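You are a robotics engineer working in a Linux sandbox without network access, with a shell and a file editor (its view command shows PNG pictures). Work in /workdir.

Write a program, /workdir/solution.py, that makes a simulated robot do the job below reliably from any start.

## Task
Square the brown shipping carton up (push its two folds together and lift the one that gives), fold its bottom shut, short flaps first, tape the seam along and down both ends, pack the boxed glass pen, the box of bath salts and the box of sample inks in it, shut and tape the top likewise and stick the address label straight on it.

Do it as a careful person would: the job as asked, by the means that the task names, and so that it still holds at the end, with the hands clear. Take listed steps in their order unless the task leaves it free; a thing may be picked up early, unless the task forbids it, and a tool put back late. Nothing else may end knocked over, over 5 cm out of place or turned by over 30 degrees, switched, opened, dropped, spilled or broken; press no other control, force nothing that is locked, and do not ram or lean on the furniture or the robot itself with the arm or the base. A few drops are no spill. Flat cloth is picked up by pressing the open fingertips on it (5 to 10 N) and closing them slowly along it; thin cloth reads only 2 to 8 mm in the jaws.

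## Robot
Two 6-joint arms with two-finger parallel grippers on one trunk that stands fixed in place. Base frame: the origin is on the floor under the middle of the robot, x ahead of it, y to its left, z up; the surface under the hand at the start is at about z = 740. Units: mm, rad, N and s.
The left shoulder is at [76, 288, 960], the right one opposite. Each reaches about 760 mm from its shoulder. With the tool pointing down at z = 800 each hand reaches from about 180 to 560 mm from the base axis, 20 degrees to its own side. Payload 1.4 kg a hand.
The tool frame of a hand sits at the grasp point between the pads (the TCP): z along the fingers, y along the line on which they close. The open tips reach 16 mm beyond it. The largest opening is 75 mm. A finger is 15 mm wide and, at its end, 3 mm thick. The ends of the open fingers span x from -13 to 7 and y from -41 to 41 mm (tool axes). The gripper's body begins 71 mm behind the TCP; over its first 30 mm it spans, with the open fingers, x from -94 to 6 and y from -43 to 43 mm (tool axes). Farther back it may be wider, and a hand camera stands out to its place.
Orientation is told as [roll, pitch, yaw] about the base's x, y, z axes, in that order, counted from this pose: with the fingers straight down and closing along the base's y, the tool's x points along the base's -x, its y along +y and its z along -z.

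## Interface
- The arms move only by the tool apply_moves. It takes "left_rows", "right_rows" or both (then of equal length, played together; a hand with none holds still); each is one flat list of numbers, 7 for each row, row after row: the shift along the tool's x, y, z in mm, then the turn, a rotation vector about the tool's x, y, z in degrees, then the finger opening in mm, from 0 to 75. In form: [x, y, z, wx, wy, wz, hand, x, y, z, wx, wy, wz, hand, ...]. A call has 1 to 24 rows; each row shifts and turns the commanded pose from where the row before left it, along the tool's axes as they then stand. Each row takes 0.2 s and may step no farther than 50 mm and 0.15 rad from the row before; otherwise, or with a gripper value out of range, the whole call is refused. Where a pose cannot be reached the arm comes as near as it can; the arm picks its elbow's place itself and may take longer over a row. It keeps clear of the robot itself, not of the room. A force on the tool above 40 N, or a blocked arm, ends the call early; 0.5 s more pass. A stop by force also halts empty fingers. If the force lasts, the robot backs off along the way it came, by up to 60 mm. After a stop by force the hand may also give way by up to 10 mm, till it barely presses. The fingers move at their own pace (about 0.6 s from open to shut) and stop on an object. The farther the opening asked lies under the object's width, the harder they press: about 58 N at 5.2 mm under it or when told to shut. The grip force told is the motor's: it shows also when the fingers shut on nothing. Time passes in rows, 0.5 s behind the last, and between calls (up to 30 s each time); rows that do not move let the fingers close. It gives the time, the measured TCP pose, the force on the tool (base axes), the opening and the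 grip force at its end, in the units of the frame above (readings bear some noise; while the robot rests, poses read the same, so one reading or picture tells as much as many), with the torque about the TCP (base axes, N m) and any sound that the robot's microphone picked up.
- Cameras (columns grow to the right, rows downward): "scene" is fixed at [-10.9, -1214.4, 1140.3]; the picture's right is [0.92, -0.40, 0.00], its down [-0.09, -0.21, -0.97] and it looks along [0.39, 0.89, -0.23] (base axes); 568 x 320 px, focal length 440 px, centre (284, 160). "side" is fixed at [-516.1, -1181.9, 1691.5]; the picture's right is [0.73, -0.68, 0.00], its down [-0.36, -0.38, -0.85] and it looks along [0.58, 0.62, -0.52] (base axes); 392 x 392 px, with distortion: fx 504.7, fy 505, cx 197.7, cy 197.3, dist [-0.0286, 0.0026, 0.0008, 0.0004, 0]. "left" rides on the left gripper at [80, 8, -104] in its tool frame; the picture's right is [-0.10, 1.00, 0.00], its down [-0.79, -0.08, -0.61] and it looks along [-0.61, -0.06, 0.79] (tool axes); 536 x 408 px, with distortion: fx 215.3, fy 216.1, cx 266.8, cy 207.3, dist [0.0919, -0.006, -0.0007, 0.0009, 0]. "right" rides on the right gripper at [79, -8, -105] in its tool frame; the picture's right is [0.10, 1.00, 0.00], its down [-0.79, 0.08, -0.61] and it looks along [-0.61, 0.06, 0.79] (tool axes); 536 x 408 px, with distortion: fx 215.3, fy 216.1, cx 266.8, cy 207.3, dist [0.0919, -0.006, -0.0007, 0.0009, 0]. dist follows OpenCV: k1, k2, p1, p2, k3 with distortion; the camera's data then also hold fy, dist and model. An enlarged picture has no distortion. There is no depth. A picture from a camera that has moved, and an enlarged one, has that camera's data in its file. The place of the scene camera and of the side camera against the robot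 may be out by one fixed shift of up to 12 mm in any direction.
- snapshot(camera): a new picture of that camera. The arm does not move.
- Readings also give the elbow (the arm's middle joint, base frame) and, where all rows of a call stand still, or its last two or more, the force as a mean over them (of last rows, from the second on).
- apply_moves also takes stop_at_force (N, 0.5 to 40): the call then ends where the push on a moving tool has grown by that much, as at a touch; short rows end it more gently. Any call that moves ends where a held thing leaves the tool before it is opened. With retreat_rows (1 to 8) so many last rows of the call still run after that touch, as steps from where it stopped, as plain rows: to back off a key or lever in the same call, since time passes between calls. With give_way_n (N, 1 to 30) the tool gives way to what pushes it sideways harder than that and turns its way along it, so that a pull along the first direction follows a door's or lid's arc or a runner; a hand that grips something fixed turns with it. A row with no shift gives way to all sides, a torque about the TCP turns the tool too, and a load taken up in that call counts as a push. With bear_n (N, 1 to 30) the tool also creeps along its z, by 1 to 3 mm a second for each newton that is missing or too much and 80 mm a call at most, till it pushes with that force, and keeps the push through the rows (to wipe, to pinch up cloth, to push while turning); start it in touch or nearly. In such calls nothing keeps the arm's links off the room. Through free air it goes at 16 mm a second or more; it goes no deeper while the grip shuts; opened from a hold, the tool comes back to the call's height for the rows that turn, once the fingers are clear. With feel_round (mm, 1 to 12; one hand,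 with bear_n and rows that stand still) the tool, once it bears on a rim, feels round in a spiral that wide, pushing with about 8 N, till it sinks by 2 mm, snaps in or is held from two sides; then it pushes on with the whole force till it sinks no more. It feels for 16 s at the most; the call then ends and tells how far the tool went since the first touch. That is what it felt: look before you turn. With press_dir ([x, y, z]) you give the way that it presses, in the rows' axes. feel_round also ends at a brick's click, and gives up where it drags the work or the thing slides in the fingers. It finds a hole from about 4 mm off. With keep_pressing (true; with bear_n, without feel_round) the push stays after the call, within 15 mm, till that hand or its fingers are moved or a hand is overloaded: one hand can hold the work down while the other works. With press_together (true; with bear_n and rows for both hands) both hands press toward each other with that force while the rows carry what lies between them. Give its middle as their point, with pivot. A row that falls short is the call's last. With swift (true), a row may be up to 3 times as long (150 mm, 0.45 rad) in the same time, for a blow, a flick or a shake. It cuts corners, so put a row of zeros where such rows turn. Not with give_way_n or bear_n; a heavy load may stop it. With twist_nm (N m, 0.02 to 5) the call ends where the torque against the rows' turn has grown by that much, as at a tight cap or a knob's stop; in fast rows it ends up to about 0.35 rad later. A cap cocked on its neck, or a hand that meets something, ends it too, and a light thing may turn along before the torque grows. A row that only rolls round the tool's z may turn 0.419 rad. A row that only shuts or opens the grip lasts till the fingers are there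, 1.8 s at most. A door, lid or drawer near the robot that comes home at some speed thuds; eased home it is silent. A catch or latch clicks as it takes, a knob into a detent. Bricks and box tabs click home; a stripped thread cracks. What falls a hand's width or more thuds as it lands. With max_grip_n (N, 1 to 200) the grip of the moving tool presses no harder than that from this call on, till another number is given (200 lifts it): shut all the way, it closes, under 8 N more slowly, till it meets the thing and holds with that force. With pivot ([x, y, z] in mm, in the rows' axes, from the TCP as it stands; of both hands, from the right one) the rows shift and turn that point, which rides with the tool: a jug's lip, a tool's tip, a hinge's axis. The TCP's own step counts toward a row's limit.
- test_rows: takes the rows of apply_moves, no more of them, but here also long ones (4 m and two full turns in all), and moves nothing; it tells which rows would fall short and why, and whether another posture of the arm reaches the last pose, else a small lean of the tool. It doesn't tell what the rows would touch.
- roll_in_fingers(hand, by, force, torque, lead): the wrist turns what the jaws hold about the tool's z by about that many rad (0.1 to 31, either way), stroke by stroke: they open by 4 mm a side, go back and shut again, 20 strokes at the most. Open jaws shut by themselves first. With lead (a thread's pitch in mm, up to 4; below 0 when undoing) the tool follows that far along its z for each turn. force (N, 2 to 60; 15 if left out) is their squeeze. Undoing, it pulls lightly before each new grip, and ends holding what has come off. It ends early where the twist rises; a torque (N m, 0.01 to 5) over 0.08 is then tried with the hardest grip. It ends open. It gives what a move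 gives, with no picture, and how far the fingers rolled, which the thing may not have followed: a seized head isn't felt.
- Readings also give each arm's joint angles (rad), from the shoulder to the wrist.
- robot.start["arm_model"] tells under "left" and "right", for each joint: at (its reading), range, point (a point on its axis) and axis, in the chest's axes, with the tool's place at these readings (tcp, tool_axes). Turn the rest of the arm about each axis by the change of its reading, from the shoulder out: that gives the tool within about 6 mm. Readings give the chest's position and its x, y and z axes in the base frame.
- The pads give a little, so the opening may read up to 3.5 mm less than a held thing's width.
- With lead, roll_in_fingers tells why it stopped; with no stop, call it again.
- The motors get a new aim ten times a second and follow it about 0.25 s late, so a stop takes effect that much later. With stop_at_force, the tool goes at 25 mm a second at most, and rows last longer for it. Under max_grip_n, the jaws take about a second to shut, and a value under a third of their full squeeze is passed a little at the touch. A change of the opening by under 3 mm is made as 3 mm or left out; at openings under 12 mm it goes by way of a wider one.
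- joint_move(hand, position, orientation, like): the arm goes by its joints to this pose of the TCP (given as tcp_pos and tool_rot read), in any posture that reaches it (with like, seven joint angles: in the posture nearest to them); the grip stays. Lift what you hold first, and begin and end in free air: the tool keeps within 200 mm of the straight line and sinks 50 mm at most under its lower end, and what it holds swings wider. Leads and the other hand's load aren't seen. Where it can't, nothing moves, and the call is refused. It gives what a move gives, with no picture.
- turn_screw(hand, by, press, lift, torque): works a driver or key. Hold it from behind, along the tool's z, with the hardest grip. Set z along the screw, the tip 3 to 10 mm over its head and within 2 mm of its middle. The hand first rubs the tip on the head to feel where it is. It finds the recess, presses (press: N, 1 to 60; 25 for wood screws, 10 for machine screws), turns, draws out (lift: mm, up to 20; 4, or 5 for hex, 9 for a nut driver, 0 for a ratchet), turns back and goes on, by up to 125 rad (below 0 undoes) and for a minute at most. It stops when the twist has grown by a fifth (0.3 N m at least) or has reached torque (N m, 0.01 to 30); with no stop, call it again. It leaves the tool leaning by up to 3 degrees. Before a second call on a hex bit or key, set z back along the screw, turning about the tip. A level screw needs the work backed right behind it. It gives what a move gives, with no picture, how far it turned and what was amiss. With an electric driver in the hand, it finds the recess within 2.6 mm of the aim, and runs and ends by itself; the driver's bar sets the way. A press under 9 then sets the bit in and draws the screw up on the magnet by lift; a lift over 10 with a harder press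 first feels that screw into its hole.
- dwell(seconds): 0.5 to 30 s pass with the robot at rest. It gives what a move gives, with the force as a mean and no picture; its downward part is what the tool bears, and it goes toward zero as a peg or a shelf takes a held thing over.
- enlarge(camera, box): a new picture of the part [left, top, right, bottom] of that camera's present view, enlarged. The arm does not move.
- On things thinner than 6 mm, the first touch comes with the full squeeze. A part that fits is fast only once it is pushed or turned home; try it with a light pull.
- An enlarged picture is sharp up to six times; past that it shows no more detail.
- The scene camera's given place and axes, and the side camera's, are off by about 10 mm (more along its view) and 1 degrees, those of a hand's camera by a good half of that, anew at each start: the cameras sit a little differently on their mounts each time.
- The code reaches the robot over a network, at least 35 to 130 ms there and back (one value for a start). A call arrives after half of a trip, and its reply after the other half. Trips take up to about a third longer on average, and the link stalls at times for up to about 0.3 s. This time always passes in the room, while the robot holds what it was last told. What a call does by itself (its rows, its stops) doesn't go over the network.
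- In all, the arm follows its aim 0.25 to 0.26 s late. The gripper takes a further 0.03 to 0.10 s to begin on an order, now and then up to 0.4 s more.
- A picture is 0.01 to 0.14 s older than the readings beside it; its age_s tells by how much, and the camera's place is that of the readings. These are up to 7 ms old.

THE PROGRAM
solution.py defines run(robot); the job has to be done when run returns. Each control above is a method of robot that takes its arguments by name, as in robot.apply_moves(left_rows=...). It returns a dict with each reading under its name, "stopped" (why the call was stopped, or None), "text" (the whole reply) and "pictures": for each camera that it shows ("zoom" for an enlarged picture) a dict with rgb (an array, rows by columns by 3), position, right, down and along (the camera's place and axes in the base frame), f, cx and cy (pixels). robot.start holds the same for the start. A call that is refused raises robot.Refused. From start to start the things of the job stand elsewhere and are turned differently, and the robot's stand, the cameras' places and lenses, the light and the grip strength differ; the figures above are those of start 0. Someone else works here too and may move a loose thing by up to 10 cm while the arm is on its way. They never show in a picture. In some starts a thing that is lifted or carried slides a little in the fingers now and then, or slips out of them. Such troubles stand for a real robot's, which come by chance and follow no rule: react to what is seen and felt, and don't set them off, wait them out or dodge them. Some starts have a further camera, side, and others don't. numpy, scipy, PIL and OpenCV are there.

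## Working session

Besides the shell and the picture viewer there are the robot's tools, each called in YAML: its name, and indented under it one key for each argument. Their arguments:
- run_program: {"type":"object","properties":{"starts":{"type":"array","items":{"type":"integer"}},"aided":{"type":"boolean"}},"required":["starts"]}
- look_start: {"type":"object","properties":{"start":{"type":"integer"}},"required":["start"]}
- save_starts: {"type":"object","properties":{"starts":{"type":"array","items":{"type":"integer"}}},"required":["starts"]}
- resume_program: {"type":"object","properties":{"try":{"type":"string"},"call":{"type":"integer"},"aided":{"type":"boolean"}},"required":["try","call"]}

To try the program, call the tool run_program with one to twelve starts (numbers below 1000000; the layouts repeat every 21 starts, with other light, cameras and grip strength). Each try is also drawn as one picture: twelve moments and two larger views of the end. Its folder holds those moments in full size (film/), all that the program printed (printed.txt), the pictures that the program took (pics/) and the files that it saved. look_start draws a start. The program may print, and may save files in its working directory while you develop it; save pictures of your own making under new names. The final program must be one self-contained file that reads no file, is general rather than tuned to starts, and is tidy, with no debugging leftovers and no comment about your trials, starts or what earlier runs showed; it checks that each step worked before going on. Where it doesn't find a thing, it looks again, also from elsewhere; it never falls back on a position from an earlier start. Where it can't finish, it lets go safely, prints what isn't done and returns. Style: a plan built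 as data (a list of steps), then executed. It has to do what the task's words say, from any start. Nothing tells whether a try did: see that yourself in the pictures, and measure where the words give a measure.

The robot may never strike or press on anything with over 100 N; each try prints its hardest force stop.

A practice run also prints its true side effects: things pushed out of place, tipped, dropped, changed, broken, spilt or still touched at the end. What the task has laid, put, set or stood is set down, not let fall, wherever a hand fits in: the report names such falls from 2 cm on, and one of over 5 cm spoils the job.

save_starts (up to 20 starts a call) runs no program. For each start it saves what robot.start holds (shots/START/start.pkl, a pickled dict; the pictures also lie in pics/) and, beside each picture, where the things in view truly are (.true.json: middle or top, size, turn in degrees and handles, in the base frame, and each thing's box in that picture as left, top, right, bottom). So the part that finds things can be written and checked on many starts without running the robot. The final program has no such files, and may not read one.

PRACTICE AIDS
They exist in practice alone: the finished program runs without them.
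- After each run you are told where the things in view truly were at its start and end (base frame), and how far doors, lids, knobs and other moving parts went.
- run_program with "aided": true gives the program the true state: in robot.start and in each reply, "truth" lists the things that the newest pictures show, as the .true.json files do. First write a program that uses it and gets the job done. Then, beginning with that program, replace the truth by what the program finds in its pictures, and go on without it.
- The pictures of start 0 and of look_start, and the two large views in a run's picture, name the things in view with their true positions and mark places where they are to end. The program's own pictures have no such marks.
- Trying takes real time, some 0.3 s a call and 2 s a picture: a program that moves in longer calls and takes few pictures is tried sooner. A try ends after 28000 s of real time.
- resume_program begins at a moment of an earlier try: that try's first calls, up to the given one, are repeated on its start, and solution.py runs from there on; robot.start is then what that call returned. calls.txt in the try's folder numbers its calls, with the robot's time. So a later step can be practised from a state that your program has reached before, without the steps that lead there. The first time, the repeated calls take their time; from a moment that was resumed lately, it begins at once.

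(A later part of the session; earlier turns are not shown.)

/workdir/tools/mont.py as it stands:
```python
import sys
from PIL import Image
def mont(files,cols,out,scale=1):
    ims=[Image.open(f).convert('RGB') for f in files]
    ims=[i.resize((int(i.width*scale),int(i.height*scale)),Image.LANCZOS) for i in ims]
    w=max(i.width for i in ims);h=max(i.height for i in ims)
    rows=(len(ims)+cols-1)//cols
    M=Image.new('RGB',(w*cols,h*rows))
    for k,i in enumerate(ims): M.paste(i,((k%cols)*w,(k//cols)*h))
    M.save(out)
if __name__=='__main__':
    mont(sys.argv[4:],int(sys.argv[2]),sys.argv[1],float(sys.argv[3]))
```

View /workdir/runs/055_start4/film.png

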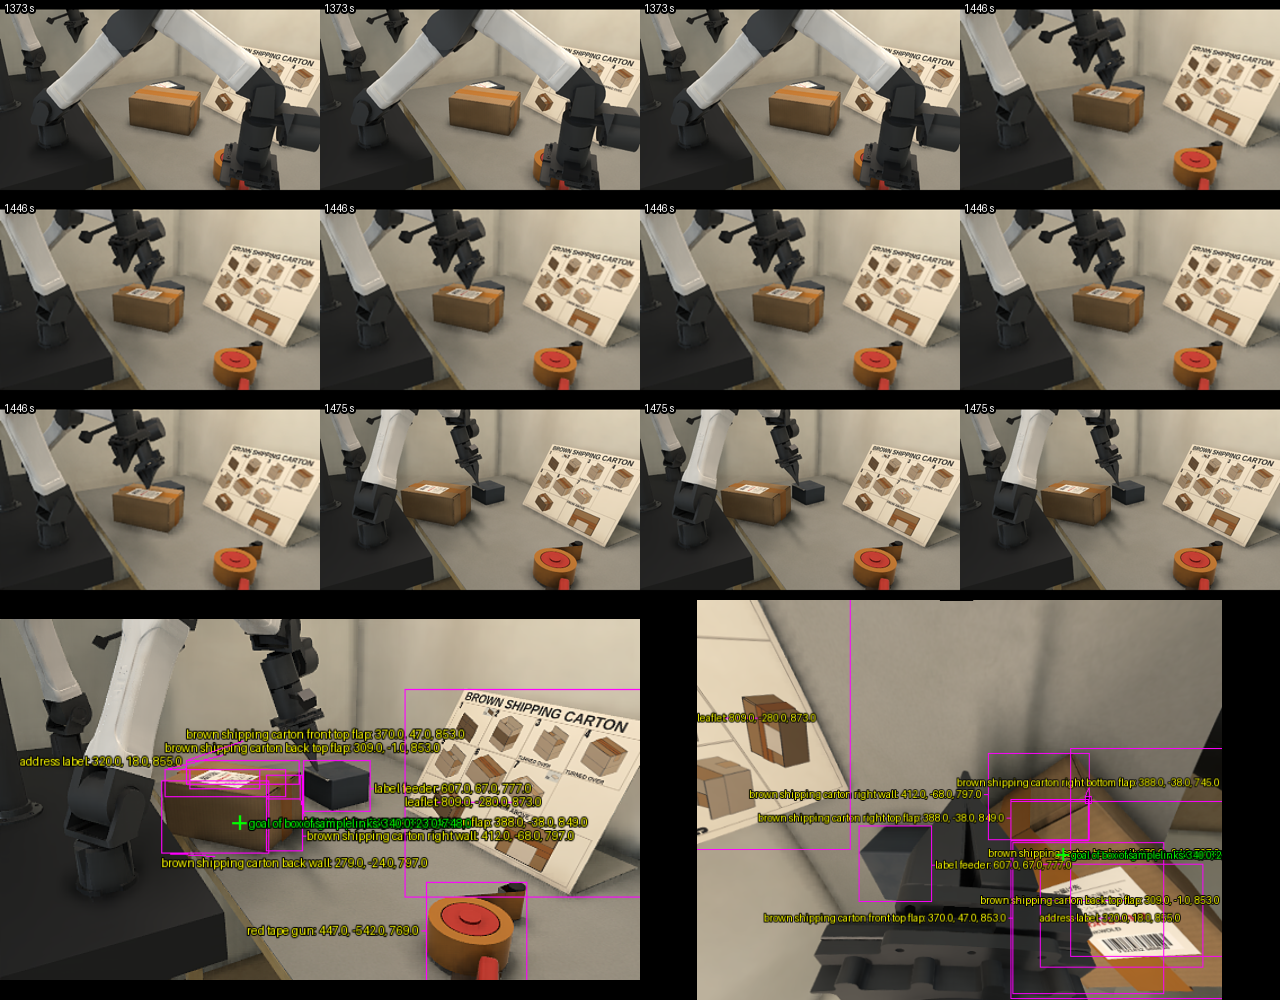

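```bash
cd /workdir && python3 tools/mont.py pics/m.png 4 0.6 runs/055_start4/v07{44,46,54,56,58,61,66,79}*.png && cat src/kin.py src/cam.py src/fit.py
```

```text
import re
from collections import namedtuple
from functools import cached_property, partial

import cv2
import numpy as np
from scipy.ndimage import gaussian_filter1d, map_coordinates
from scipy.spatial.transform import Rotation

# ----------------------------------------------------------------------------------------------------------------------
# Geometry
# ----------------------------------------------------------------------------------------------------------------------

TABLE = 740.0
DOWN = np.diag([-1.0, 1.0, -1.0])
X, Y, Z = np.eye(3)


class Trouble(Exception):
    """A step cannot be done, or did not work."""


def unit(v):
    v = np.asarray(v, float)
    return v / np.linalg.norm(v)


def skew(w):
    return np.array([[0, -w[2], w[1]], [w[2], 0, -w[0]], [-w[1], w[0], 0]])


def expm(w):
    angle = np.sqrt(w @ w)
    if angle < 1e-12:
        return np.eye(3)
    k = skew(w / angle)
    return np.eye(3) + np.sin(angle) * k + (1 - np.cos(angle)) * (k @ k)


def logm(r):
    w = np.array([r[2, 1] - r[1, 2], r[0, 2] - r[2, 0], r[1, 0] - r[0, 1]]) / 2
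    sine, cosine = np.sqrt(w @ w), (r[0, 0] + r[1, 1] + r[2, 2] - 1) / 2
    if cosine < -0.99:
        return Rotation.from_matrix(r).as_rotvec()
    return w * (np.arctan2(sine, cosine) / sine if sine > 1e-9 else 1.0)


def rot(axis, degrees):
    return expm(unit(axis) * np.radians(degrees))


def spun(axis, angles):
    """Rotations about one axis by many angles in rad."""
    k, angles = skew(axis), np.asarray(angles)[..., None, None]
    return np.eye(3) + np.sin(angles) * k + (1 - np.cos(angles)) * (k @ k)


def angle_about(axis, a, b):
    """The angle in rad that turns a toward b about an axis."""
    return np.arctan2(np.cross(a, b) @ axis, (a * b).sum(axis=-1) - (a @ axis) * (b @ axis))


def pose(p=(0, 0, 0), r=np.eye(3)):
    t = np.eye(4)
    t[:3, :3], t[:3, 3] = r, p
    return t


def poses_of(places, turns):
    """Many poses at once."""
    t = np.zeros(np.broadcast_shapes(np.shape(places)[:-1], np.shape(turns)[:-2]) + (4, 4))
    t[..., :3, :3], t[..., :3, 3], t[..., 3, 3] = turns, places, 1
    return t


def inv(t):
    return pose(-t[:3, :3].T @ t[:3, 3], t[:3, :3].T)


def apply(t, points):
    return np.asarray(points, float) @ t[:3, :3].T + t[:3, 3]


def axes(z, x):
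    """The rotation whose z axis is z and whose x axis is as near to x as it can be."""
    z = unit(z)
    x = unit(np.asarray(x, float) - z * np.dot(x, z))
    return np.column_stack([x, np.cross(z, x), z])


def twist(v):
    """The pose for three shifts in mm and a rotation vector in degrees."""
    return pose(v[:3], expm(np.radians(v[3:6])))


def turn(point, axis, degrees):
    """The motion about an axis through a point."""
    r = rot(axis, degrees)
    return pose(np.asarray(point, float) - r @ point, r)


def shifted(t, by):
    return pose(t[:3, 3] + by, t[:3, :3])


def flat(x, y, yaw, z=TABLE):
    return pose([x, y, z], rot(Z, yaw))


def heading(v):
    return np.degrees(np.arctan2(v[1], v[0]))


def wrap(degrees, period=360):
    return (degrees + period / 2) % period - period / 2


def blend(a, b, s):
    return pose(a[:3, 3] + s * (b[:3, 3] - a[:3, 3]), a[:3, :3] @ expm(s * logm(a[:3, :3].T @ b[:3, :3])))


def gap(a, b):
    """Distance in mm and angle in degrees between two poses."""
    return np.linalg.norm(a[:3, 3] - b[:3, 3]), np.degrees(np.linalg.norm(logm(a[:3, :3].T @ b[:3, :3])))


def line(poses, step=25.0, degrees=6.0):
    """Poses in small steps along the straight lines through the given ones, without the first."""
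    result = []
    for a, b in zip(poses, poses[1:]):
        distance, angle = gap(a, b)
        n = int(max(1, np.ceil(distance / step), np.ceil(angle / degrees)))
        result += [blend(a, b, (k + 1) / n) for k in range(n)]
    return result


class Box:
    """A box about the origin of a frame."""

    def __init__(self, frame, low, high):
        low, high = np.array(low, float), np.array(high, float)
        self.frame, self.half = frame @ pose((low + high) / 2), (high - low) / 2

    def distance(self, points):
        d = np.abs((points - self.frame[:3, 3]) @ self.frame[:3, :3]) - self.half
        return np.sqrt((np.maximum(d, 0) ** 2).sum(axis=-1)) + np.minimum(d.max(axis=-1), 0)

    def balls(self, radius):
        """Balls that fill the box, as rows of x, y, z and radius."""
        radius = min(radius, max(self.half.min(), 8.0))
        spans = [np.linspace(-1, 1, int(np.ceil(h / radius))) * (h - radius) if h > radius else [0.0] for h in self.half]
        centres = np.stack(np.meshgrid(*spans), axis=-1).reshape(-1, 3)
        return np.column_stack([apply(self.frame, centres), np.full(len(centres), radius * 1.15)])


def moved(t, balls):
    return np.column_stack([apply(t, balls[:, :3]), balls[:, 3]])


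class Chain:
    """The kinematics of a six-joint arm, in the base frame."""

    def __init__(self, q0, points, spins, tool, low, high):
        self.q0, self.points, self.spins, self.tool, self.low, self.high = q0, points, spins, tool, low, high
        self.k1 = np.array([skew(a) for a in spins])
        self.k2 = self.k1 @ self.k1

    def motions(self, qs):
        """For rows of joint angles, how each link has moved from the model's posture."""
        d = (np.atleast_2d(qs) - self.q0)[..., None, None]
        r = np.eye(3) + np.sin(d) * self.k1 + (1 - np.cos(d)) * self.k2
        t = np.zeros(r.shape[:2] + (4, 4))
        t[..., :3, :3], t[..., 3, 3] = r, 1
        t[..., :3, 3] = self.points - (r @ self.points[..., None])[..., 0]
        for j in range(1, 6):
            t[:, j] = t[:, j - 1] @ t[:, j]
        return t

    def forward(self, q):
        return self.motions(q)[0, 5] @ self.tool

    def jacobians(self, qs):
        links = self.motions(qs)
        tools = links[:, 5] @ self.tool
        x, y, z = np.moveaxis((links[..., :3, :3] @ self.spins[..., None])[..., 0], -1, 0)
        reach = tools[:, None, :3, 3] - (links[..., :3, :3] @ self.points[..., None])[..., 0] - links[..., :3, 3]
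        u, v, w = np.moveaxis(reach, -1, 0)
        return tools, np.stack([y * w - z * v, z * u - x * w, x * v - y * u, x, y, z], axis=1)

    def inverse(self, goals):
        """The joint angles for many poses, and how far they keep from their limits (below 0: out of reach)."""
        p, s = self.points, self.spins
        motion = np.reshape(goals, (-1, 4, 4)) @ inv(self.tool)
        wrist = p[5] + s[5] * np.dot(p[4] - p[5], s[5])
        place = motion[:, :3, :3] @ wrist + motion[:, :3, 3] - p[0]
        swing = angle_about(s[0], wrist - p[0], place)
        back = spun(s[0], -swing)
        place, spin = (back @ place[..., None])[..., 0] + p[0], back @ motion[:, :3, :3]
        way, hand = spin @ s[5], np.sign(np.cross(s[4], s[5]) @ s[1])
        bend = np.arcsin(np.clip(hand * way @ s[1], -1, 1)) - np.arcsin(hand * s[5] @ s[1])
        pitch = angle_about(s[1], s[5], way)
        roll = angle_about(s[5], s[4], spun(s[4], -bend) @ spun(s[1], -pitch) @ spin @ s[4])
        span = place - spun(s[1], pitch) @ (wrist - p[3]) - p[1]
        upper, lower = p[2] - p[1], p[3] - p[2]
        cosine = ((span ** 2).sum(axis=1) - upper @ upper - lower @ lower) / 2 / np.sqrt((upper @ upper) * (lower @ lower))
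        crook = angle_about(s[1], upper, lower)
        elbow = np.sign(crook) * np.arccos(np.clip(cosine, -1, 1)) - crook
        lift = angle_about(s[1], upper + spun(s[1], elbow) @ lower, span)
        qs = self.q0 + np.column_stack([swing, lift, elbow * np.sign(s[2] @ s[1]),
                                        (pitch - lift - elbow) * np.sign(s[3] @ s[1]), bend, roll])
        qs = wrap(qs, 2 * np.pi)
        return qs, np.minimum(qs - self.low, self.high - qs).min(axis=1)
# ----------------------------------------------------------------------------------------------------------------------
# Pictures, and fitting models to them
# ----------------------------------------------------------------------------------------------------------------------

TINTS = {"card": ([0.22, 0.30], [0.09, 0.12]), "table": ([0, 0], [0.07, 0.09])}


class Picture:
    """One picture with its lens. Points are given in the camera's frame: x right, y down, z ahead."""

    def __init__(self, data):
        self.rgb = np.asarray(data["rgb"], np.float32)
        self.height, self.width = self.rgb.shape[:2]
        self.focal = np.array([data["f"], data.get("fy", data["f"])])
        self.centre = np.array([data["cx"], data["cy"]]) - 0.5
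        self.dist = np.array(data.get("dist", np.zeros(5)), float)
        self.read = pose(data["position"], axes(data["along"], data["right"]))
        self.frame = self.read

    def project(self, points):
        points = np.atleast_2d(points)
        xy = points[:, :2] / np.maximum(points[:, 2:], 1.0)
        xy *= np.minimum(1, 2.2 / np.maximum(np.linalg.norm(xy, axis=1, keepdims=True), 1e-9))
        x, y = xy.T
        k1, k2, p1, p2, k3 = self.dist
        r2 = x * x + y * y
        radial = 1 + r2 * (k1 + r2 * (k2 + r2 * k3))
        bent = np.column_stack([x * radial + 2 * p1 * x * y + p2 * (r2 + 2 * x * x),
                                y * radial + p1 * (r2 + 2 * y * y) + 2 * p2 * x * y])
        return bent * self.focal + self.centre

    def rays(self, pixels):
        matrix = np.array([[self.focal[0], 0, self.centre[0]], [0, self.focal[1], self.centre[1]], [0, 0, 1]])
        stop = (cv2.TERM_CRITERIA_COUNT, 20, 0)
        xy = cv2.undistortPointsIter(np.asarray(pixels, float).reshape(-1, 1, 2), matrix, self.dist, None, None, stop)
        return np.column_stack([xy.reshape(-1, 2), np.ones(len(xy))])

    def inside(self, pixels, border=2):
        return ((pixels >= border) & (pixels <= [self.width - 1 - border, self.height - 1 - border])).all(axis=-1)

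    def pixels(self, points):
        """Where points of the base frame appear."""
        points = np.asarray(points, float)
        return self.project(apply(inv(self.frame), points.reshape(-1, 3))).reshape(points.shape[:-1] + (2,))

    def on_plane(self, pixels, height):
        """The points of a level plane that these pixels show."""
        rays = self.rays(pixels) @ self.frame[:3, :3].T
        return self.frame[:3, 3] + rays * ((height - self.frame[2, 3]) / np.minimum(rays[:, 2], -1e-3))[:, None]

    def covered(self, points, pixels):
        """Which points of the camera's frame are hidden by the hand or by the other arm."""
        u, v = np.clip(pixels.round().astype(int), 0, [self.width - 1, self.height - 1]).T
        balls = apply(inv(self.frame), self.blockers[:, :3])
        rays = points / np.linalg.norm(points, axis=1, keepdims=True)
        depth = np.clip(rays @ balls.T, 0, np.linalg.norm(points, axis=1, keepdims=True))
        aside = (balls ** 2).sum(axis=1) - 2 * depth * (rays @ balls.T) + depth ** 2
        return self.own[v, u] | (aside < (self.blockers[:, 3] + 3) ** 2).any(axis=1)

    def shows(self, points):
        """Which points of the base frame are in view."""
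        seen = apply(inv(self.frame), np.reshape(points, (-1, 3)))
        pixels = self.project(seen)
        return (self.inside(pixels) & (seen[:, 2] > 15) & ~self.covered(seen, pixels)).reshape(np.shape(points)[:-1])

    def find_grey(self):
        """The colour of the bare table, or None where too little of it is in view."""
        v, u = np.mgrid[2:self.height:5, 2:self.width:5].reshape(2, -1)
        x, y, _ = self.on_plane(np.column_stack([u, v]), TABLE).T
        colours = np.log(cv2.blur(self.rgb, (5, 5))[v, u] + 4)
        tints = -np.diff(colours, axis=1)
        bare = (x > 250) & (x < 750) & (np.abs(y + 150) < 650) & ~self.own[v, u] & (colours.mean(axis=1) > 4.2)
        bare &= (np.abs(tints[:, 0] - 0.02) < 0.13) & (np.abs(tints[:, 1] - 0.08) < 0.17)
        return np.exp(np.median(colours[bare], axis=0)) if bare.sum() > 400 else None

    @cached_property
    def colour(self):
        """The picture in units of the table's colour."""
        return ((self.rgb + 4) / self.grey).astype(np.float32)

    @cached_property
    def tint(self):
        """The logarithms of red over green and of green over blue."""
        return -np.diff(np.log(cv2.GaussianBlur(self.colour, (0, 0), 0.8)), axis=2)

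    @cached_property
    def warmth(self):
        return self.colour[..., 0] - self.colour[..., 2]

    def like(self, material):
        """How much each pixel has this material's tint, from 0 to 1."""
        centre, spread = TINTS[material]
        return np.exp(-0.5 * ((((self.tint - centre) / spread) ** 2).sum(axis=2)) ** 2).astype(np.float32)


def sample(image, pixels):
    return map_coordinates(image, [pixels[..., 1], pixels[..., 0]], order=1, mode="nearest")
def solve(residuals, x, sigma, centre=None, scale=1.0, rounds=6):
    """Robust least squares with a Gaussian prior. Gives the solution and its covariance."""
    x, sigma = np.array(x, float), np.asarray(sigma, float)
    centre = np.zeros(len(x)) if centre is None else np.asarray(centre, float)
    steps = np.diag(np.minimum(sigma, 1.0) * 1e-3)
    for _ in range(rounds):
        r = residuals(x)
        jac = np.column_stack([(residuals(x + s) - r) / s.max() for s in steps])
        step = np.zeros(len(x))
        for _ in range(5):
            weight = 1 / (1 + ((r + jac @ step) / scale) ** 2) / scale ** 2 / 4
            normal = jac.T @ (jac * weight[:, None]) + np.diag(sigma ** -2.0)
            step = -np.linalg.solve(normal, jac.T @ (weight * r) + (x - centre) / sigma ** 2)
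        x += step
        if np.abs(step).max() < 0.02:
            break
    return x, np.linalg.inv(normal)


def along(segments, spacing):
    """Evenly spread places on line segments, as segment numbers and fractions."""
    counts = np.maximum(2, np.linalg.norm(segments[:, 1] - segments[:, 0], axis=1) / spacing).astype(int)
    return np.repeat(np.arange(len(segments)), counts), np.concatenate([(np.arange(n) + 0.5) / n for n in counts])


class Edges:
    """Where the edges of a model are found in a picture.

    Segments are given in the camera's frame. With sign 1 the feature is higher on the right of a segment
    as the picture shows it, with -1 on its left, with 0 on either side."""

    def __init__(self, picture, feature, segments, search, least, sign=1, spacing=5.0, hidden=None):
        self.picture = picture
        index, part = along(segments, spacing)
        a, b = segments[index, 0], segments[index, 1]
        points = a + part[:, None] * (b - a)
        pixels = picture.project(points)
        tangent = picture.project(points + 0.01 * (b - a)) - pixels
        tangent /= np.linalg.norm(tangent, axis=1, keepdims=True) + 1e-9
        normal = tangent[:, ::-1] * [-1, 1]
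        seen = picture.inside(pixels, 4) & (points[:, 2] > 15)
        if hasattr(picture, "own"):
            seen &= ~picture.covered(points, pixels)
        if hidden is not None:
            seen &= ~hidden(points, index)
        offsets = np.arange(-search - 1.5, search + 1.6, 0.5)
        line = pixels[:, None] + offsets[None, :, None] * normal[:, None]
        profile = sum(sample(feature, line + k * tangent[:, None]) for k in (-1.2, 0, 1.2)) / 3
        slope = gaussian_filter1d(profile, 1.4, axis=1, order=1) * 2
        sign = np.broadcast_to(sign, len(segments))[index, None]
        slope = np.where(sign == 0, np.abs(slope), slope * sign)
        slope[~picture.inside(line)] = 0
        peak = (slope[:, 3:-3] >= slope[:, 2:-4]) & (slope[:, 3:-3] >= slope[:, 4:-2])
        score = np.minimum(slope[:, 3:-3], 4 * least) + 0.05 * slope[:, 3:-3]
        j = np.argmax(peak * score * (1 - 0.4 * np.abs(offsets[3:-3]) / search), axis=1) + 3
        k = np.arange(len(j))
        before, here, after = slope[k, j - 1], slope[k, j], slope[k, j + 1]
        shift = offsets[j] + 0.25 * np.clip((before - after) / np.minimum(before - 2 * here + after, -1e-6), -1, 1)
        found = seen & (here > least) & peak[k, j - 3]
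        self.expected = np.bincount(index[seen], minlength=len(segments))
        self.index, self.part, self.normal = index[found], part[found], normal[found]
        self.pixels = (pixels + shift[:, None] * normal)[found]

    def residuals(self, segments):
        a, b = segments[self.index, 0], segments[self.index, 1]
        pixels = self.picture.project(a + self.part[:, None] * (b - a)) if len(a) else self.pixels
        return ((pixels - self.pixels) * self.normal).sum(axis=1)

    def support(self, segments, within=1.0):
        """For each segment, how many of its places lie on an edge."""
        return np.bincount(self.index[np.abs(self.residuals(segments)) < within], minlength=len(self.expected))


def chain_of(points):
    points = np.asarray(points, float)
    return np.stack([points[:-1], points[1:]], axis=1)
```

View /workdir/pics/m.png

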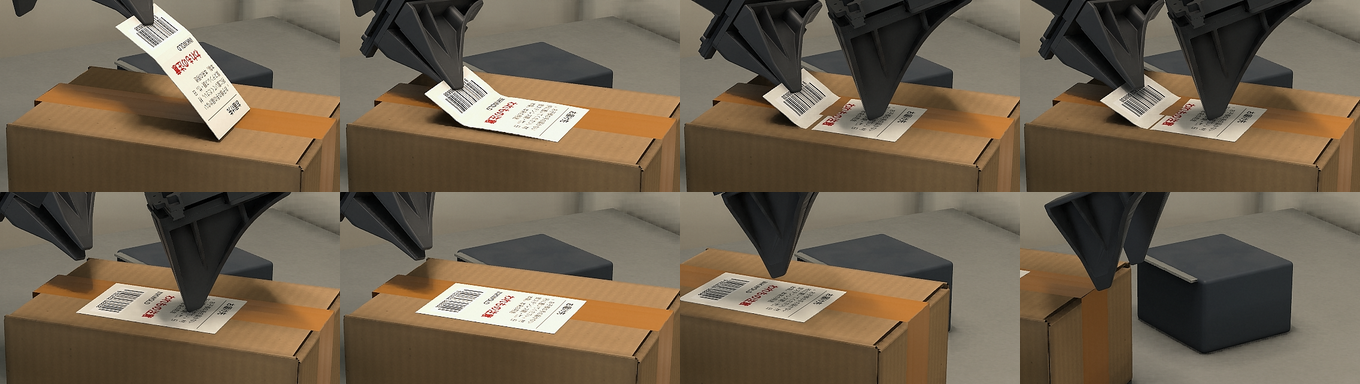

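```bash
cd /workdir && cat src/arm.py src/carton.py src/calib.py
```

```text
# ----------------------------------------------------------------------------------------------------------------------
# The arms
# ----------------------------------------------------------------------------------------------------------------------

HANDS = ("left", "right")
JOINTS = [0, 1, 3, 4, 5, 6]
STIFFNESS = np.array([80.0, 80, 80, 10, 10, 10])                  # N m per rad
FRICTION = np.radians([0.18, 0.65, 0.4, 0.25, 0.45, 0.35])        # how far a moving joint trails its aim
PLAY = np.radians([0.11, 0.045, 0.05, 0.04, 0.03, 0.07])          # how far a link trails its motor
SAG = np.radians([0, 0.045, 0, 0.3, 0.3, 0.3])                    # rad per N m
LINK_MASSES = np.array([1.4, 1.0, 0.45, 0.4, 0.9])
ERROR_SPREAD = np.r_[[2.0] * 6, 5, 5, 4, 0.4, 0.4, 0.7, 0.7, 0.7, 0.3, 0.3, 0.3]   # joints, base, camera mount
FINGER = np.array([[-37.7, 0, -30], [-25.4, 0, -10], [-12.3, 0, 8], [-4, 0, 16], [6.2, 0.9, 16], [6.6, 2.7, 8],
                   [6, 6.7, -12], [6.6, 11, -24], [6.6, 16.1, -36], [5.9, 22, -48]])
FINGER_BASES = (np.array([[6.1, 22.6, -56], [6, 24.2, -70], [-25, 24.4, -70]]),
                np.array([[7.9, 22.8, -56], [6.4, 24, -62], [-25, 24, -62]]))
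FINGER_BALLS = np.array([[3, 1.5, 12, 4], [-3, 1.5, 12, 4], [1, 2.5, 3, 5], [-10, 2.5, 3, 5], [0, 4, -10, 6],
                         [-18, 4, -10, 6], [-2, 7, -26, 8], [-26, 6, -26, 8], [-6, 11, -42, 12], [-36, 10, -44, 12],
                         [-6, 12, -60, 12], [-32, 12, -60, 12], [-58, 12, -60, 12], [-82, 12, -62, 12]])
PALM_BALLS = np.array([[x, y, -86, 18] for x in (-78, -44, -10) for y in (-27, 0, 27)]
                      + [[-44, 0, -120, 36], [5, 0, -123, 9], [28, 0, -119, 9], [52, 0, -115, 9], [84, 0, -110, 22]])
TIP = np.array([1.0, 0, 16])
TIP_CORNERS = np.vstack([FINGER[2:6], FINGER[4:6] * [1, -1, 1]]) - TIP


def read_pose(reply, name):
    return pose(reply[name + "_tcp_pos"], Rotation.from_euler("xyz", reply[name + "_tool_rot"]).as_matrix() @ DOWN)


class Arm:
    """One arm. Its angles are those of its links; the motors read them with the errors found by calibration."""

    def __init__(self, name, start):
        self.name, self.side = name, 1 if name == "left" else -1
        model, chest = start["arm_model"][name], pose(start["chest position"], np.array(start["chest axes"]).T)
        tool = np.array(model["tool_axes"])
        low, high = np.array(model["range"])[JOINTS].T
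        self.motors = Chain(np.array(model["at"])[JOINTS], apply(chest, np.array(model["point"])[JOINTS]),
                            np.array([chest[:3, :3] @ unit(model["axis"][j]) for j in JOINTS]),
                            chest @ pose(model["tcp"], axes(tool[2], tool[0])), low, high)
        self.mount = pose([79.2, 7.7 * self.side, -104.5], axes([-0.61, -0.06 * self.side, 0.79], [-0.1 * self.side, 1, 0]))
        self.lens, self.grey = Picture(start["pictures"][name]), np.array([128.0, 126, 116])
        self.grip = 75.0
        self.carry()
        self.way = np.zeros(6)
        self.errors = np.zeros(len(ERROR_SPREAD))
        self.read(start)
        self.calibrate(self.errors)
        self.resume()

    def read(self, reply):
        self.reading = read_pose(reply, self.name)
        self.angles = np.array(reply[self.name + "_joint angles"])[JOINTS]
        self.force = np.array(reply[self.name + "_contact_force"])
        self.width = reply[self.name + "_grip_width"]

    def carry(self, balls=(), weight=0.0, middle=(0, 0, 0)):
        """Tells what the hand holds: the balls that fill it, its weight and the middle of its mass, in the tool's frame."""
        self.held, self.weight, self.middle = np.reshape(balls, (-1, 4)), weight, np.array(middle, float)

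    def resume(self):
        """Takes the place where the arm stands as its aim."""
        self.sent, self.goal, self.way = self.reading, self.q, np.zeros(6)
        self.relax()

    def relax(self):
        """Drops the pushes and the corrections that its aim holds."""
        self.lead, self.push, self.thrust = np.zeros(6), np.zeros(6), np.zeros(3)

    def base(self, errors):
        foot = pose(self.motors.points[0])
        return foot @ twist(np.r_[errors[6:11], 0]) @ inv(foot)

    def calibrate(self, errors):
        if hasattr(self, "goal"):
            self.goal = self.goal + np.radians(errors[:6] - self.errors[:6])
        self.errors, m, base = errors, self.motors, self.base(errors)
        offset, margin = np.radians(errors[:6]), np.array([0.1, 0.1, 0.08, 0.05, 0.05, 0.06])
        self.chain = Chain(m.q0, apply(base, m.points), m.spins @ base[:3, :3].T, base @ m.tool,
                           np.maximum(m.low + offset + margin, [-9, -9, 0.5, -9, -9, -9]), m.high + offset - margin)
        self.camera = self.mount @ twist(errors[11:])
        p = self.chain.points
        crook = p[2] + 60 * unit(unit(p[2] - p[1]) + np.cross(unit(p[3] - p[2]), self.chain.spins[2]))
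        links = [(1, p[1] + s * (p[2] - p[1]), 42) for s in (0, 0.25, 0.5, 0.75, 1)]
        links += [(2, crook + s * (p[3] - crook), 38) for s in np.linspace(0, 1, 6)]
        wrist = p[5] + self.chain.spins[5] * np.dot(p[4] - p[5], self.chain.spins[5])
        links += [(3, p[3], 42), (3, (p[3] + p[4]) / 2, 38), (3, wrist + 58 * unit(p[4] - wrist), 40), (4, wrist, 42)]
        self.link_of = np.array([j for j, _, _ in links])
        self.link_balls = np.array([[*centre, radius] for _, centre, radius in links])

    def sag(self, q):
        """How far gravity bends each joint beyond its motor."""
        m = self.motors
        links = m.motions(q)[0]
        p = (links[:, :3, :3] @ m.points[..., None])[..., 0] + links[:, :3, 3]
        spins = (links[:, :3, :3] @ m.spins[..., None])[..., 0]
        middles = np.vstack([(p[1:4] + p[2:5]) / 2, p[5], apply(links[5] @ m.tool, [[-30, 0, -90], self.middle])])
        masses = np.triu(np.ones((6, 6)), -1) * np.r_[LINK_MASSES, self.weight / 9.81]
        moment = masses @ middles - masses.sum(axis=1, keepdims=True) * p
        return SAG * 9.81e-3 * (moment[:, 0] * spins[:, 1] - moment[:, 1] * spins[:, 0])

    @property
    def bent(self):
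        """The links' angles, but for the calibrated offsets."""
        return self.angles + self.sag(self.angles) - PLAY * self.way

    @property
    def q(self):
        return self.bent + np.radians(self.errors[:6])

    @property
    def tool(self):
        return self.chain.forward(self.q)

    @property
    def target(self):
        return self.chain.forward(self.goal)

    def aim(self, q):
        """The pose to command so that the links come to these angles."""
        motor = q - np.radians(self.errors[:6])
        motor = motor - self.sag(motor) + (FRICTION + PLAY) * self.way + self.lead + self.push
        motor = motor + self.bend_for(q, self.weight * Z, self.middle)
        return self.motors.forward(np.clip(motor, self.motors.low + 0.01, self.motors.high - 0.01))

    def bend_for(self, q, force, at=TIP):
        """How far the joints' aims must lie ahead for a point of the tool to push with this force."""
        tools, jacobians = self.chain.jacobians(q)
        forces = np.broadcast_to(force, (len(tools), 3))
        wrenches = np.hstack([forces, np.cross(tools[:, :3, :3] @ at, forces)])
        return (wrenches[:, None] @ jacobians).reshape(np.shape(q)) * 1e-3 / STIFFNESS

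    def lag(self, at=TIP):
        """How far a point of the tool is from where it is wanted, and the force that would make up for it."""
        error = apply(self.target, at) - apply(self.tool, at)
        bends = self.bend_for(np.tile(self.goal, (3, 1)), np.eye(3), at)
        return error, np.linalg.solve(1e3 * bends * STIFFNESS @ bends.T, error)

    def hand_balls(self, grip=None):
        """The balls that fill the hand, those of the fingertips last."""
        finger = FINGER_BALLS[::-1] + [0, (self.grip if grip is None else grip) / 2, 0, 0]
        return np.vstack([PALM_BALLS, np.stack([finger, finger * [1, -1, 1, 1]], axis=1).reshape(-1, 4)])

    def balls(self, qs, grip=None):
        """Centres and radii of the balls that fill the arm, the hand and what it holds, for rows of angles."""
        links = self.chain.motions(qs)
        hand = moved(self.chain.tool, np.vstack([self.held, self.hand_balls(grip)]))
        frames = links[:, self.link_of]
        arm = (frames[..., :3, :3] @ self.link_balls[:, :3, None])[..., 0] + frames[..., :3, 3]
        tool = hand[:, :3] @ links[:, 5, :3, :3].transpose(0, 2, 1) + links[:, 5, None, :3, 3]
        return np.concatenate([arm, tool], axis=1), np.r_[self.link_balls[:, 3], hand[:, 3]]

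    def commanded_balls(self, qs, grip=None):
        """The balls as the robot's own guard against collisions takes them: by the motors' aims, wider, without the load."""
        if self.weight:
            qs = qs + self.bend_for(qs, self.weight * Z, self.middle)
        centres, radii = self.balls(qs - np.radians(self.errors[:6]), grip)
        links = len(self.link_balls)
        own = np.r_[:links, links + len(self.held):len(radii)]
        return centres[:, own] - self.errors[6:9], radii[own] + np.where(own < links, 11, 2)

    def finger_outline(self, opening):
        """The outline of both fingers as the hand's camera sees it, in the tool's frame, dark on its right."""
        outlines = []
        for base, side in zip(FINGER_BASES, (self.side, -self.side)):
            points = (np.vstack([FINGER, base]) + [0, opening / 2, 0]) * [1, side, 1]
            outlines.append(points if side > 0 else points[::-1])
        return outlines

    def find_mount(self, picture):
        """Finds where the camera sits on the hand from the outline of the open fingers."""
        outline = apply(inv(self.mount), np.vstack([chain_of(o) for o in self.finger_outline(self.width)]))
        darkness = -np.log(picture.rgb.mean(axis=2) + 15)
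        index, part = along(outline, 6)
        way = outline[index, 1] - outline[index, 0]
        points = outline[index, 0] + part[:, None] * way
        normal = (picture.project(points + 0.01 * way) - picture.project(points))[:, ::-1] * [-1, 1]
        normal *= 3 / np.linalg.norm(normal, axis=1, keepdims=True)
        shifts = np.mgrid[-14:14.1:1, -14:14.1:1, -21:21.1:1.5].reshape(3, -1).T
        pixels = picture.project((points - shifts[:, None]).reshape(-1, 3)).reshape(len(shifts), -1, 2)
        soft = cv2.GaussianBlur(darkness, (0, 0), 1)
        contrast = np.clip(sample(soft, pixels + normal) - sample(soft, pixels - normal), -0.5, 0.5).mean(axis=1)
        x = np.r_[shifts[contrast.argmax()], 0, 0, 0]
        for search, scale in ((4, 0.8), (3, 0.5), (2, 0.3)):
            edges = Edges(picture, darkness, apply(inv(twist(x)), outline), search, 0.05, spacing=3)
            x, _ = solve(lambda x: edges.residuals(apply(inv(twist(x)), outline)), x, [6, 6, 8, 0.35, 0.35, 0.35], scale=scale)
        share = edges.support(apply(inv(twist(x)), outline)).sum() / edges.expected.sum()
        if share > 0.7:
            self.mount = self.mount @ twist(x)
            self.calibrate(self.errors)
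        return share > 0.7

    def own_mask(self, picture):
        """The pixels of the hand's camera that show the hand itself."""
        mask = np.zeros((picture.height, picture.width), np.uint8)
        corners = np.array([[x, y, z] for x in (8, -94) for y in (-46, 46) for z in (-60, -104)])
        for points in self.finger_outline(self.width) + [corners]:
            pixels = picture.project(apply(inv(self.camera), points))
            cv2.fillConvexPoly(mask, cv2.convexHull(pixels.round().astype(np.int32)), 1)
        return cv2.dilate(mask, np.ones((9, 9), np.uint8)) > 0

    def follow(self, poses):
        """Joint angles along a row of poses, or None where the arm cannot follow it."""
        qs, slack = self.chain.inverse(poses)
        return qs if slack.min() > -0.03 and np.abs(np.diff(np.vstack([self.goal, qs]), axis=0)).max() < 0.7 else None
# ----------------------------------------------------------------------------------------------------------------------
# The carton
# ----------------------------------------------------------------------------------------------------------------------

LENGTH, WIDTH, HEIGHT, FLAP, BOARD = 230.0, 150.0, 111.0, 76.0, 3.5
WALLS = ("front", "right", "back", "left")
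SHORT_WALLS, LONG_WALLS = ("left", "right"), ("front", "back")
TOP, BOTTOM = 1, -1


class Carton:
    """The carton's frame lies in its middle, x toward its right wall and z toward its top.

    The corner angle is 0 when it is flat and 90 when it is square; a flap's angle is 0 in line with its wall
    and 90 when it is shut."""

    def __init__(self, frame, corner=90.0, flaps=None):
        self.frame, self.corner = frame, corner
        self.flaps = dict(flaps or {(wall, end): 0.0 for wall in WALLS for end in (TOP, BOTTOM)})

    def copy(self, frame=None, corner=None):
        return Carton(self.frame if frame is None else frame, self.corner if corner is None else corner, self.flaps)

    def wall(self, name):
        """The frame in the middle of a wall's board, with y pointing out of the carton and z toward its top."""
        across = rot(Z, -self.corner)[:, 0]
        middle, turned = {"front": (-across * WIDTH / 2, 0), "right": (X * LENGTH / 2, -self.corner),
                          "back": (across * WIDTH / 2, 180), "left": (-X * LENGTH / 2, 180 - self.corner)}[name]
        return self.frame @ pose(middle, rot(Z, turned)) @ pose(Y * BOARD / 2)

    def flap(self, name, end, angle=None):
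        """The frame in the middle of a flap's crease, with y on its outer side and z toward its free edge."""
        angle = self.flaps[name, end] if angle is None else angle
        height = HEIGHT / 2 - (BOARD if name in SHORT_WALLS else 0)
        return self.wall(name) @ pose(Z * end * height, np.diag([end, 1.0, end]) @ rot(X, angle))

    def short_wall(self, side):
        """The short wall on the robot's left (1) or right (-1)."""
        return max(SHORT_WALLS, key=lambda name: side * self.wall(name)[1, 3])

    def long_wall(self, side):
        """The long wall that is farther from the robot (1) or nearer (-1)."""
        return max(LONG_WALLS, key=lambda name: side * self.wall(name)[0, 3])

    def panels(self):
        """A box for each wall and flap."""
        boxes = {}
        for name in WALLS:
            half = np.array([WIDTH, BOARD, HEIGHT - 2 * BOARD] if name in SHORT_WALLS else [LENGTH, BOARD, HEIGHT]) / 2
            boxes[name] = Box(self.wall(name), -half, half)
            for end in (TOP, BOTTOM):
                boxes[name, end] = Box(self.flap(name, end), [3 - half[0], -BOARD / 2, 0], [half[0] - 3, BOARD / 2, FLAP])
        return boxes

    def corners(self):
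        signs = np.mgrid[-1:2:2, -1:2:2, -1:2:2].reshape(3, -1).T
        return np.vstack([apply(box.frame, signs * box.half) for box in self.panels().values()])

    def rested(self):
        """The same carton, lowered or raised on to the table."""
        return self.copy(shifted(self.frame, Z * (TABLE - self.corners()[:, 2].min())))


def lying_carton(site, corner):
    """The carton on its front wall, whose middle is at a site on the table, with its x along the site's."""
    across = WIDTH / 2 * rot(Y, -corner)[:, 0]
    return Carton(site @ pose(across + BOARD * Z, axes(Y, X)), corner)
# ----------------------------------------------------------------------------------------------------------------------
# Finding the flat carton, and calibrating the arms on it
# ----------------------------------------------------------------------------------------------------------------------


def flat_outline():
    """The upper face's edges of the flat carton, clockwise from above, about the middle of its lower long wall."""
    def edge(*corners):
        return [[x, y, min(12.5, 7 + (x + 115) * 5.5 / 150)] for x, y in corners]
    half = [edge((-111.6, 52), (-111.6, 128)), edge((-111.6, 128), (32, 128)), edge((38, 131.4), (261.8, 131.4)),
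            edge((261.8, 131.4), (261.8, 55.5)), edge((32, 128), (32, 55.5)), edge((38, 55.5), (38, 131.4))]
    return np.vstack([half, np.array(half)[:, ::-1] * [1, -1, 1]])


FLAT_OUTLINE = flat_outline()
FLAT_MIDDLE = np.array([75.0, 0, 10])


def spot_flat_carton(picture, near=None):
    """Searches a picture for the flat carton. Gives its frame and how well it fits, from 0 to 1."""
    cell = 5.0
    xs, ys = np.meshgrid(np.arange(0, 900, cell), np.arange(-800, 450, cell))
    points = np.stack([xs, ys, np.full_like(xs, TABLE + 10)], axis=-1)
    card = sample(picture.like("card"), picture.pixels(points))
    votes = ((2 * card - 1) * picture.shows(points)).astype(np.float32)
    u, v = np.meshgrid(*[np.arange(-56, 57) * cell] * 2)
    best = (-1, None)
    for yaw in np.arange(-130, -49, 2.0):
        local = np.abs(np.stack([u, v], axis=-1) @ rot(Z, yaw)[:2, :2]) - [187, 130]
        outside = local.max(axis=-1)
        kernel = np.where(outside < 0, 1 + 2.0 * (outside > -25), -3.0 * (outside < 25)).astype(np.float32)
        score = cv2.filter2D(votes, -1, kernel / np.abs(kernel).sum(), borderType=cv2.BORDER_CONSTANT)
        allowed = (xs > 230) & (xs < 720) if near is None else np.hypot(xs - near[0], ys - near[1]) < 130
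        k = np.argmax(np.where(allowed, score, -1))
        if score.flat[k] > best[0]:
            best = (score.flat[k], flat(xs.flat[k], ys.flat[k], yaw) @ pose(-FLAT_MIDDLE * [1, 1, 0]))
    return best[1], best[0]


def outline_edges(picture, view, search):
    return Edges(picture, picture.warmth, apply(view, FLAT_OUTLINE), search, 0.04, spacing=6)


def fit_flat_carton(picture, frame):
    """Lays the flat carton's outline on a picture. Gives its edges and its pose for the camera, or None."""
    start, x = inv(picture.frame) @ frame, np.zeros(6)
    middle = pose(FLAT_MIDDLE)
    for search, scale in ((16, 3), (10, 2), (6, 1), (3, 0.5), (2, 0.4)):
        outline = lambda x: apply(start @ middle @ twist(x) @ inv(middle), FLAT_OUTLINE)
        edges = outline_edges(picture, start @ middle @ twist(x) @ inv(middle), search)
        if search > 8:
            keep = edges.index % 6 < 4
            edges.index, edges.part, edges.normal, edges.pixels = (a[keep] for a in (edges.index, edges.part, edges.normal, edges.pixels))
        if len(edges.index) < 40:
            return None
        x, _ = solve(lambda x: edges.residuals(outline(x)), x, [20, 20, 12, 3, 3, 4], scale=scale)
    support = edges.support(outline(x))
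    if support.sum() < 0.7 * edges.expected.sum() or (support >= 5).sum() < 7:
        return None
    return edges, start @ middle @ twist(x) @ inv(middle)


class Calibration:
    """Finds the errors of both arms, and where the flat carton lies, from pictures of it."""

    def __init__(self, rig):
        self.rig, self.views, self.places = rig, [], []

    def camera(self, arm, bent, errors):
        return arm.base(errors) @ arm.motors.forward(bent + np.radians(errors[:6])) @ arm.mount @ twist(errors[11:])

    def add(self, picture):
        """Takes a picture in, if it shows the carton well enough."""
        fit = fit_flat_carton(picture, self.carton) if self.places else None
        if fit is None:
            frame, score = spot_flat_carton(picture)
            fit = fit_flat_carton(picture, frame) if score > 0.35 else None
        if fit is None:
            return False
        seen = picture.frame @ fit[1]
        known = sum(view[0].arm is picture.arm for view in self.views) >= 2
        if not self.places or np.linalg.norm(apply(seen, FLAT_MIDDLE) - apply(self.carton, FLAT_MIDDLE)) > (14 if known else 40):
            self.places.append([seen[0, 3], seen[1, 3], heading(seen[:, 0])])
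        self.views.append((picture, fit[0], len(self.places) - 1))
        self.update()
        return True

    @property
    def carton(self):
        return flat(*self.places[-1])

    def update(self):
        n, arms = len(ERROR_SPREAD), self.rig.arms

        def residuals(arm, x):
            result = [np.zeros(0)]
            for picture, edges, place in self.views:
                if picture.arm is arm:
                    view = inv(self.camera(arm, picture.bent, x[:n])) @ flat(*x[n + 3 * place:n + 3 * place + 3])
                    result.append(edges.residuals(apply(view, FLAT_OUTLINE))[::2])
            return np.concatenate(result)

        cache = {}

        def both(x):
            parts = []
            for k, arm in enumerate(arms):
                own = np.r_[x[k * n:(k + 1) * n], x[2 * n:]]
                key = (k, own.tobytes())
                if key not in cache:
                    cache[key] = residuals(arm, own)
                parts.append(cache[key])
            return np.concatenate(parts)

        x = np.concatenate([arm.errors for arm in arms] + self.places)
        sigma = np.r_[ERROR_SPREAD, ERROR_SPREAD, [100.0] * (3 * len(self.places))]
        centre = np.r_[np.zeros(2 * n), x[2 * n:]]
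        for scale in (5, 1.5):
            x, covariance = solve(both, x, sigma, centre, scale, rounds=2)
        self.misfit = np.median(np.abs(both(x)))
        self.places = list(x[2 * n:].reshape(-1, 3))
        for k, arm in enumerate(arms):
            arm.calibrate(x[k * n:(k + 1) * n])
        for picture, _, _ in self.views:
            picture.frame = self.camera(picture.arm, picture.bent, picture.arm.errors)

    def next_view(self, arm):
        """The free posture from which another picture of the carton tells most about this arm."""
        def slopes(bent):
            here = self.camera(arm, bent, arm.errors)
            moves = [inv(here) @ self.camera(arm, bent, arm.errors + 0.01 * step) for step in np.diag(ERROR_SPREAD)]
            return np.array([np.r_[m[:3, 3], np.degrees(logm(m[:3, :3])) / 0.25] for m in moves]).T * 100

        known = np.eye(len(ERROR_SPREAD))
        for picture, _, _ in self.views:
            if picture.arm is arm:
                known += slopes(picture.bent).T @ slopes(picture.bent)
        random, middle = self.rig.random, apply(self.carton, FLAT_MIDDLE)
        eyes = random.uniform([180, middle[1] - 230, 940], [600, middle[1] + 280, 1130], (500, 3))
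        goals = [aimed(arm, eye, middle + random.normal(0, 20, 3), random.uniform(-110, 110), 14) for eye in eyes]
        qs, slack = arm.chain.inverse(goals)
        qs = qs[slack > 0]
        qs = qs[self.rig.clearance(arm, qs) > 40]
        best = (-1, None)
        for q in qs[:60]:
            corners = apply(inv(arm.chain.forward(q) @ arm.camera) @ self.carton, FLAT_OUTLINE.reshape(-1, 3))
            pixels = arm.lens.project(corners)
            if (arm.lens.inside(pixels) & (pixels[:, 1] < 290)).mean() > 0.8:
                jac = slopes(q - np.radians(arm.errors[:6]))
                best = max(best, (np.linalg.slogdet(known + jac.T @ jac)[1], q), key=lambda b: b[0])
        return best[1]


def aimed(arm, eye, at, roll=0.0, above=20.0):
    """The tool's pose that puts its camera at the eye, with a point so many degrees above the picture's middle."""
    sight = unit(np.asarray(at, float) - eye)
    ahead = unit((np.asarray(at, float) - arm.chain.points[0]) * [1, 1, 0]) + 0.6 * Z
    return pose(eye, axes(sight, np.cross(ahead, sight)) @ rot(Z, roll) @ rot(X, -above)) @ inv(arm.camera)
```

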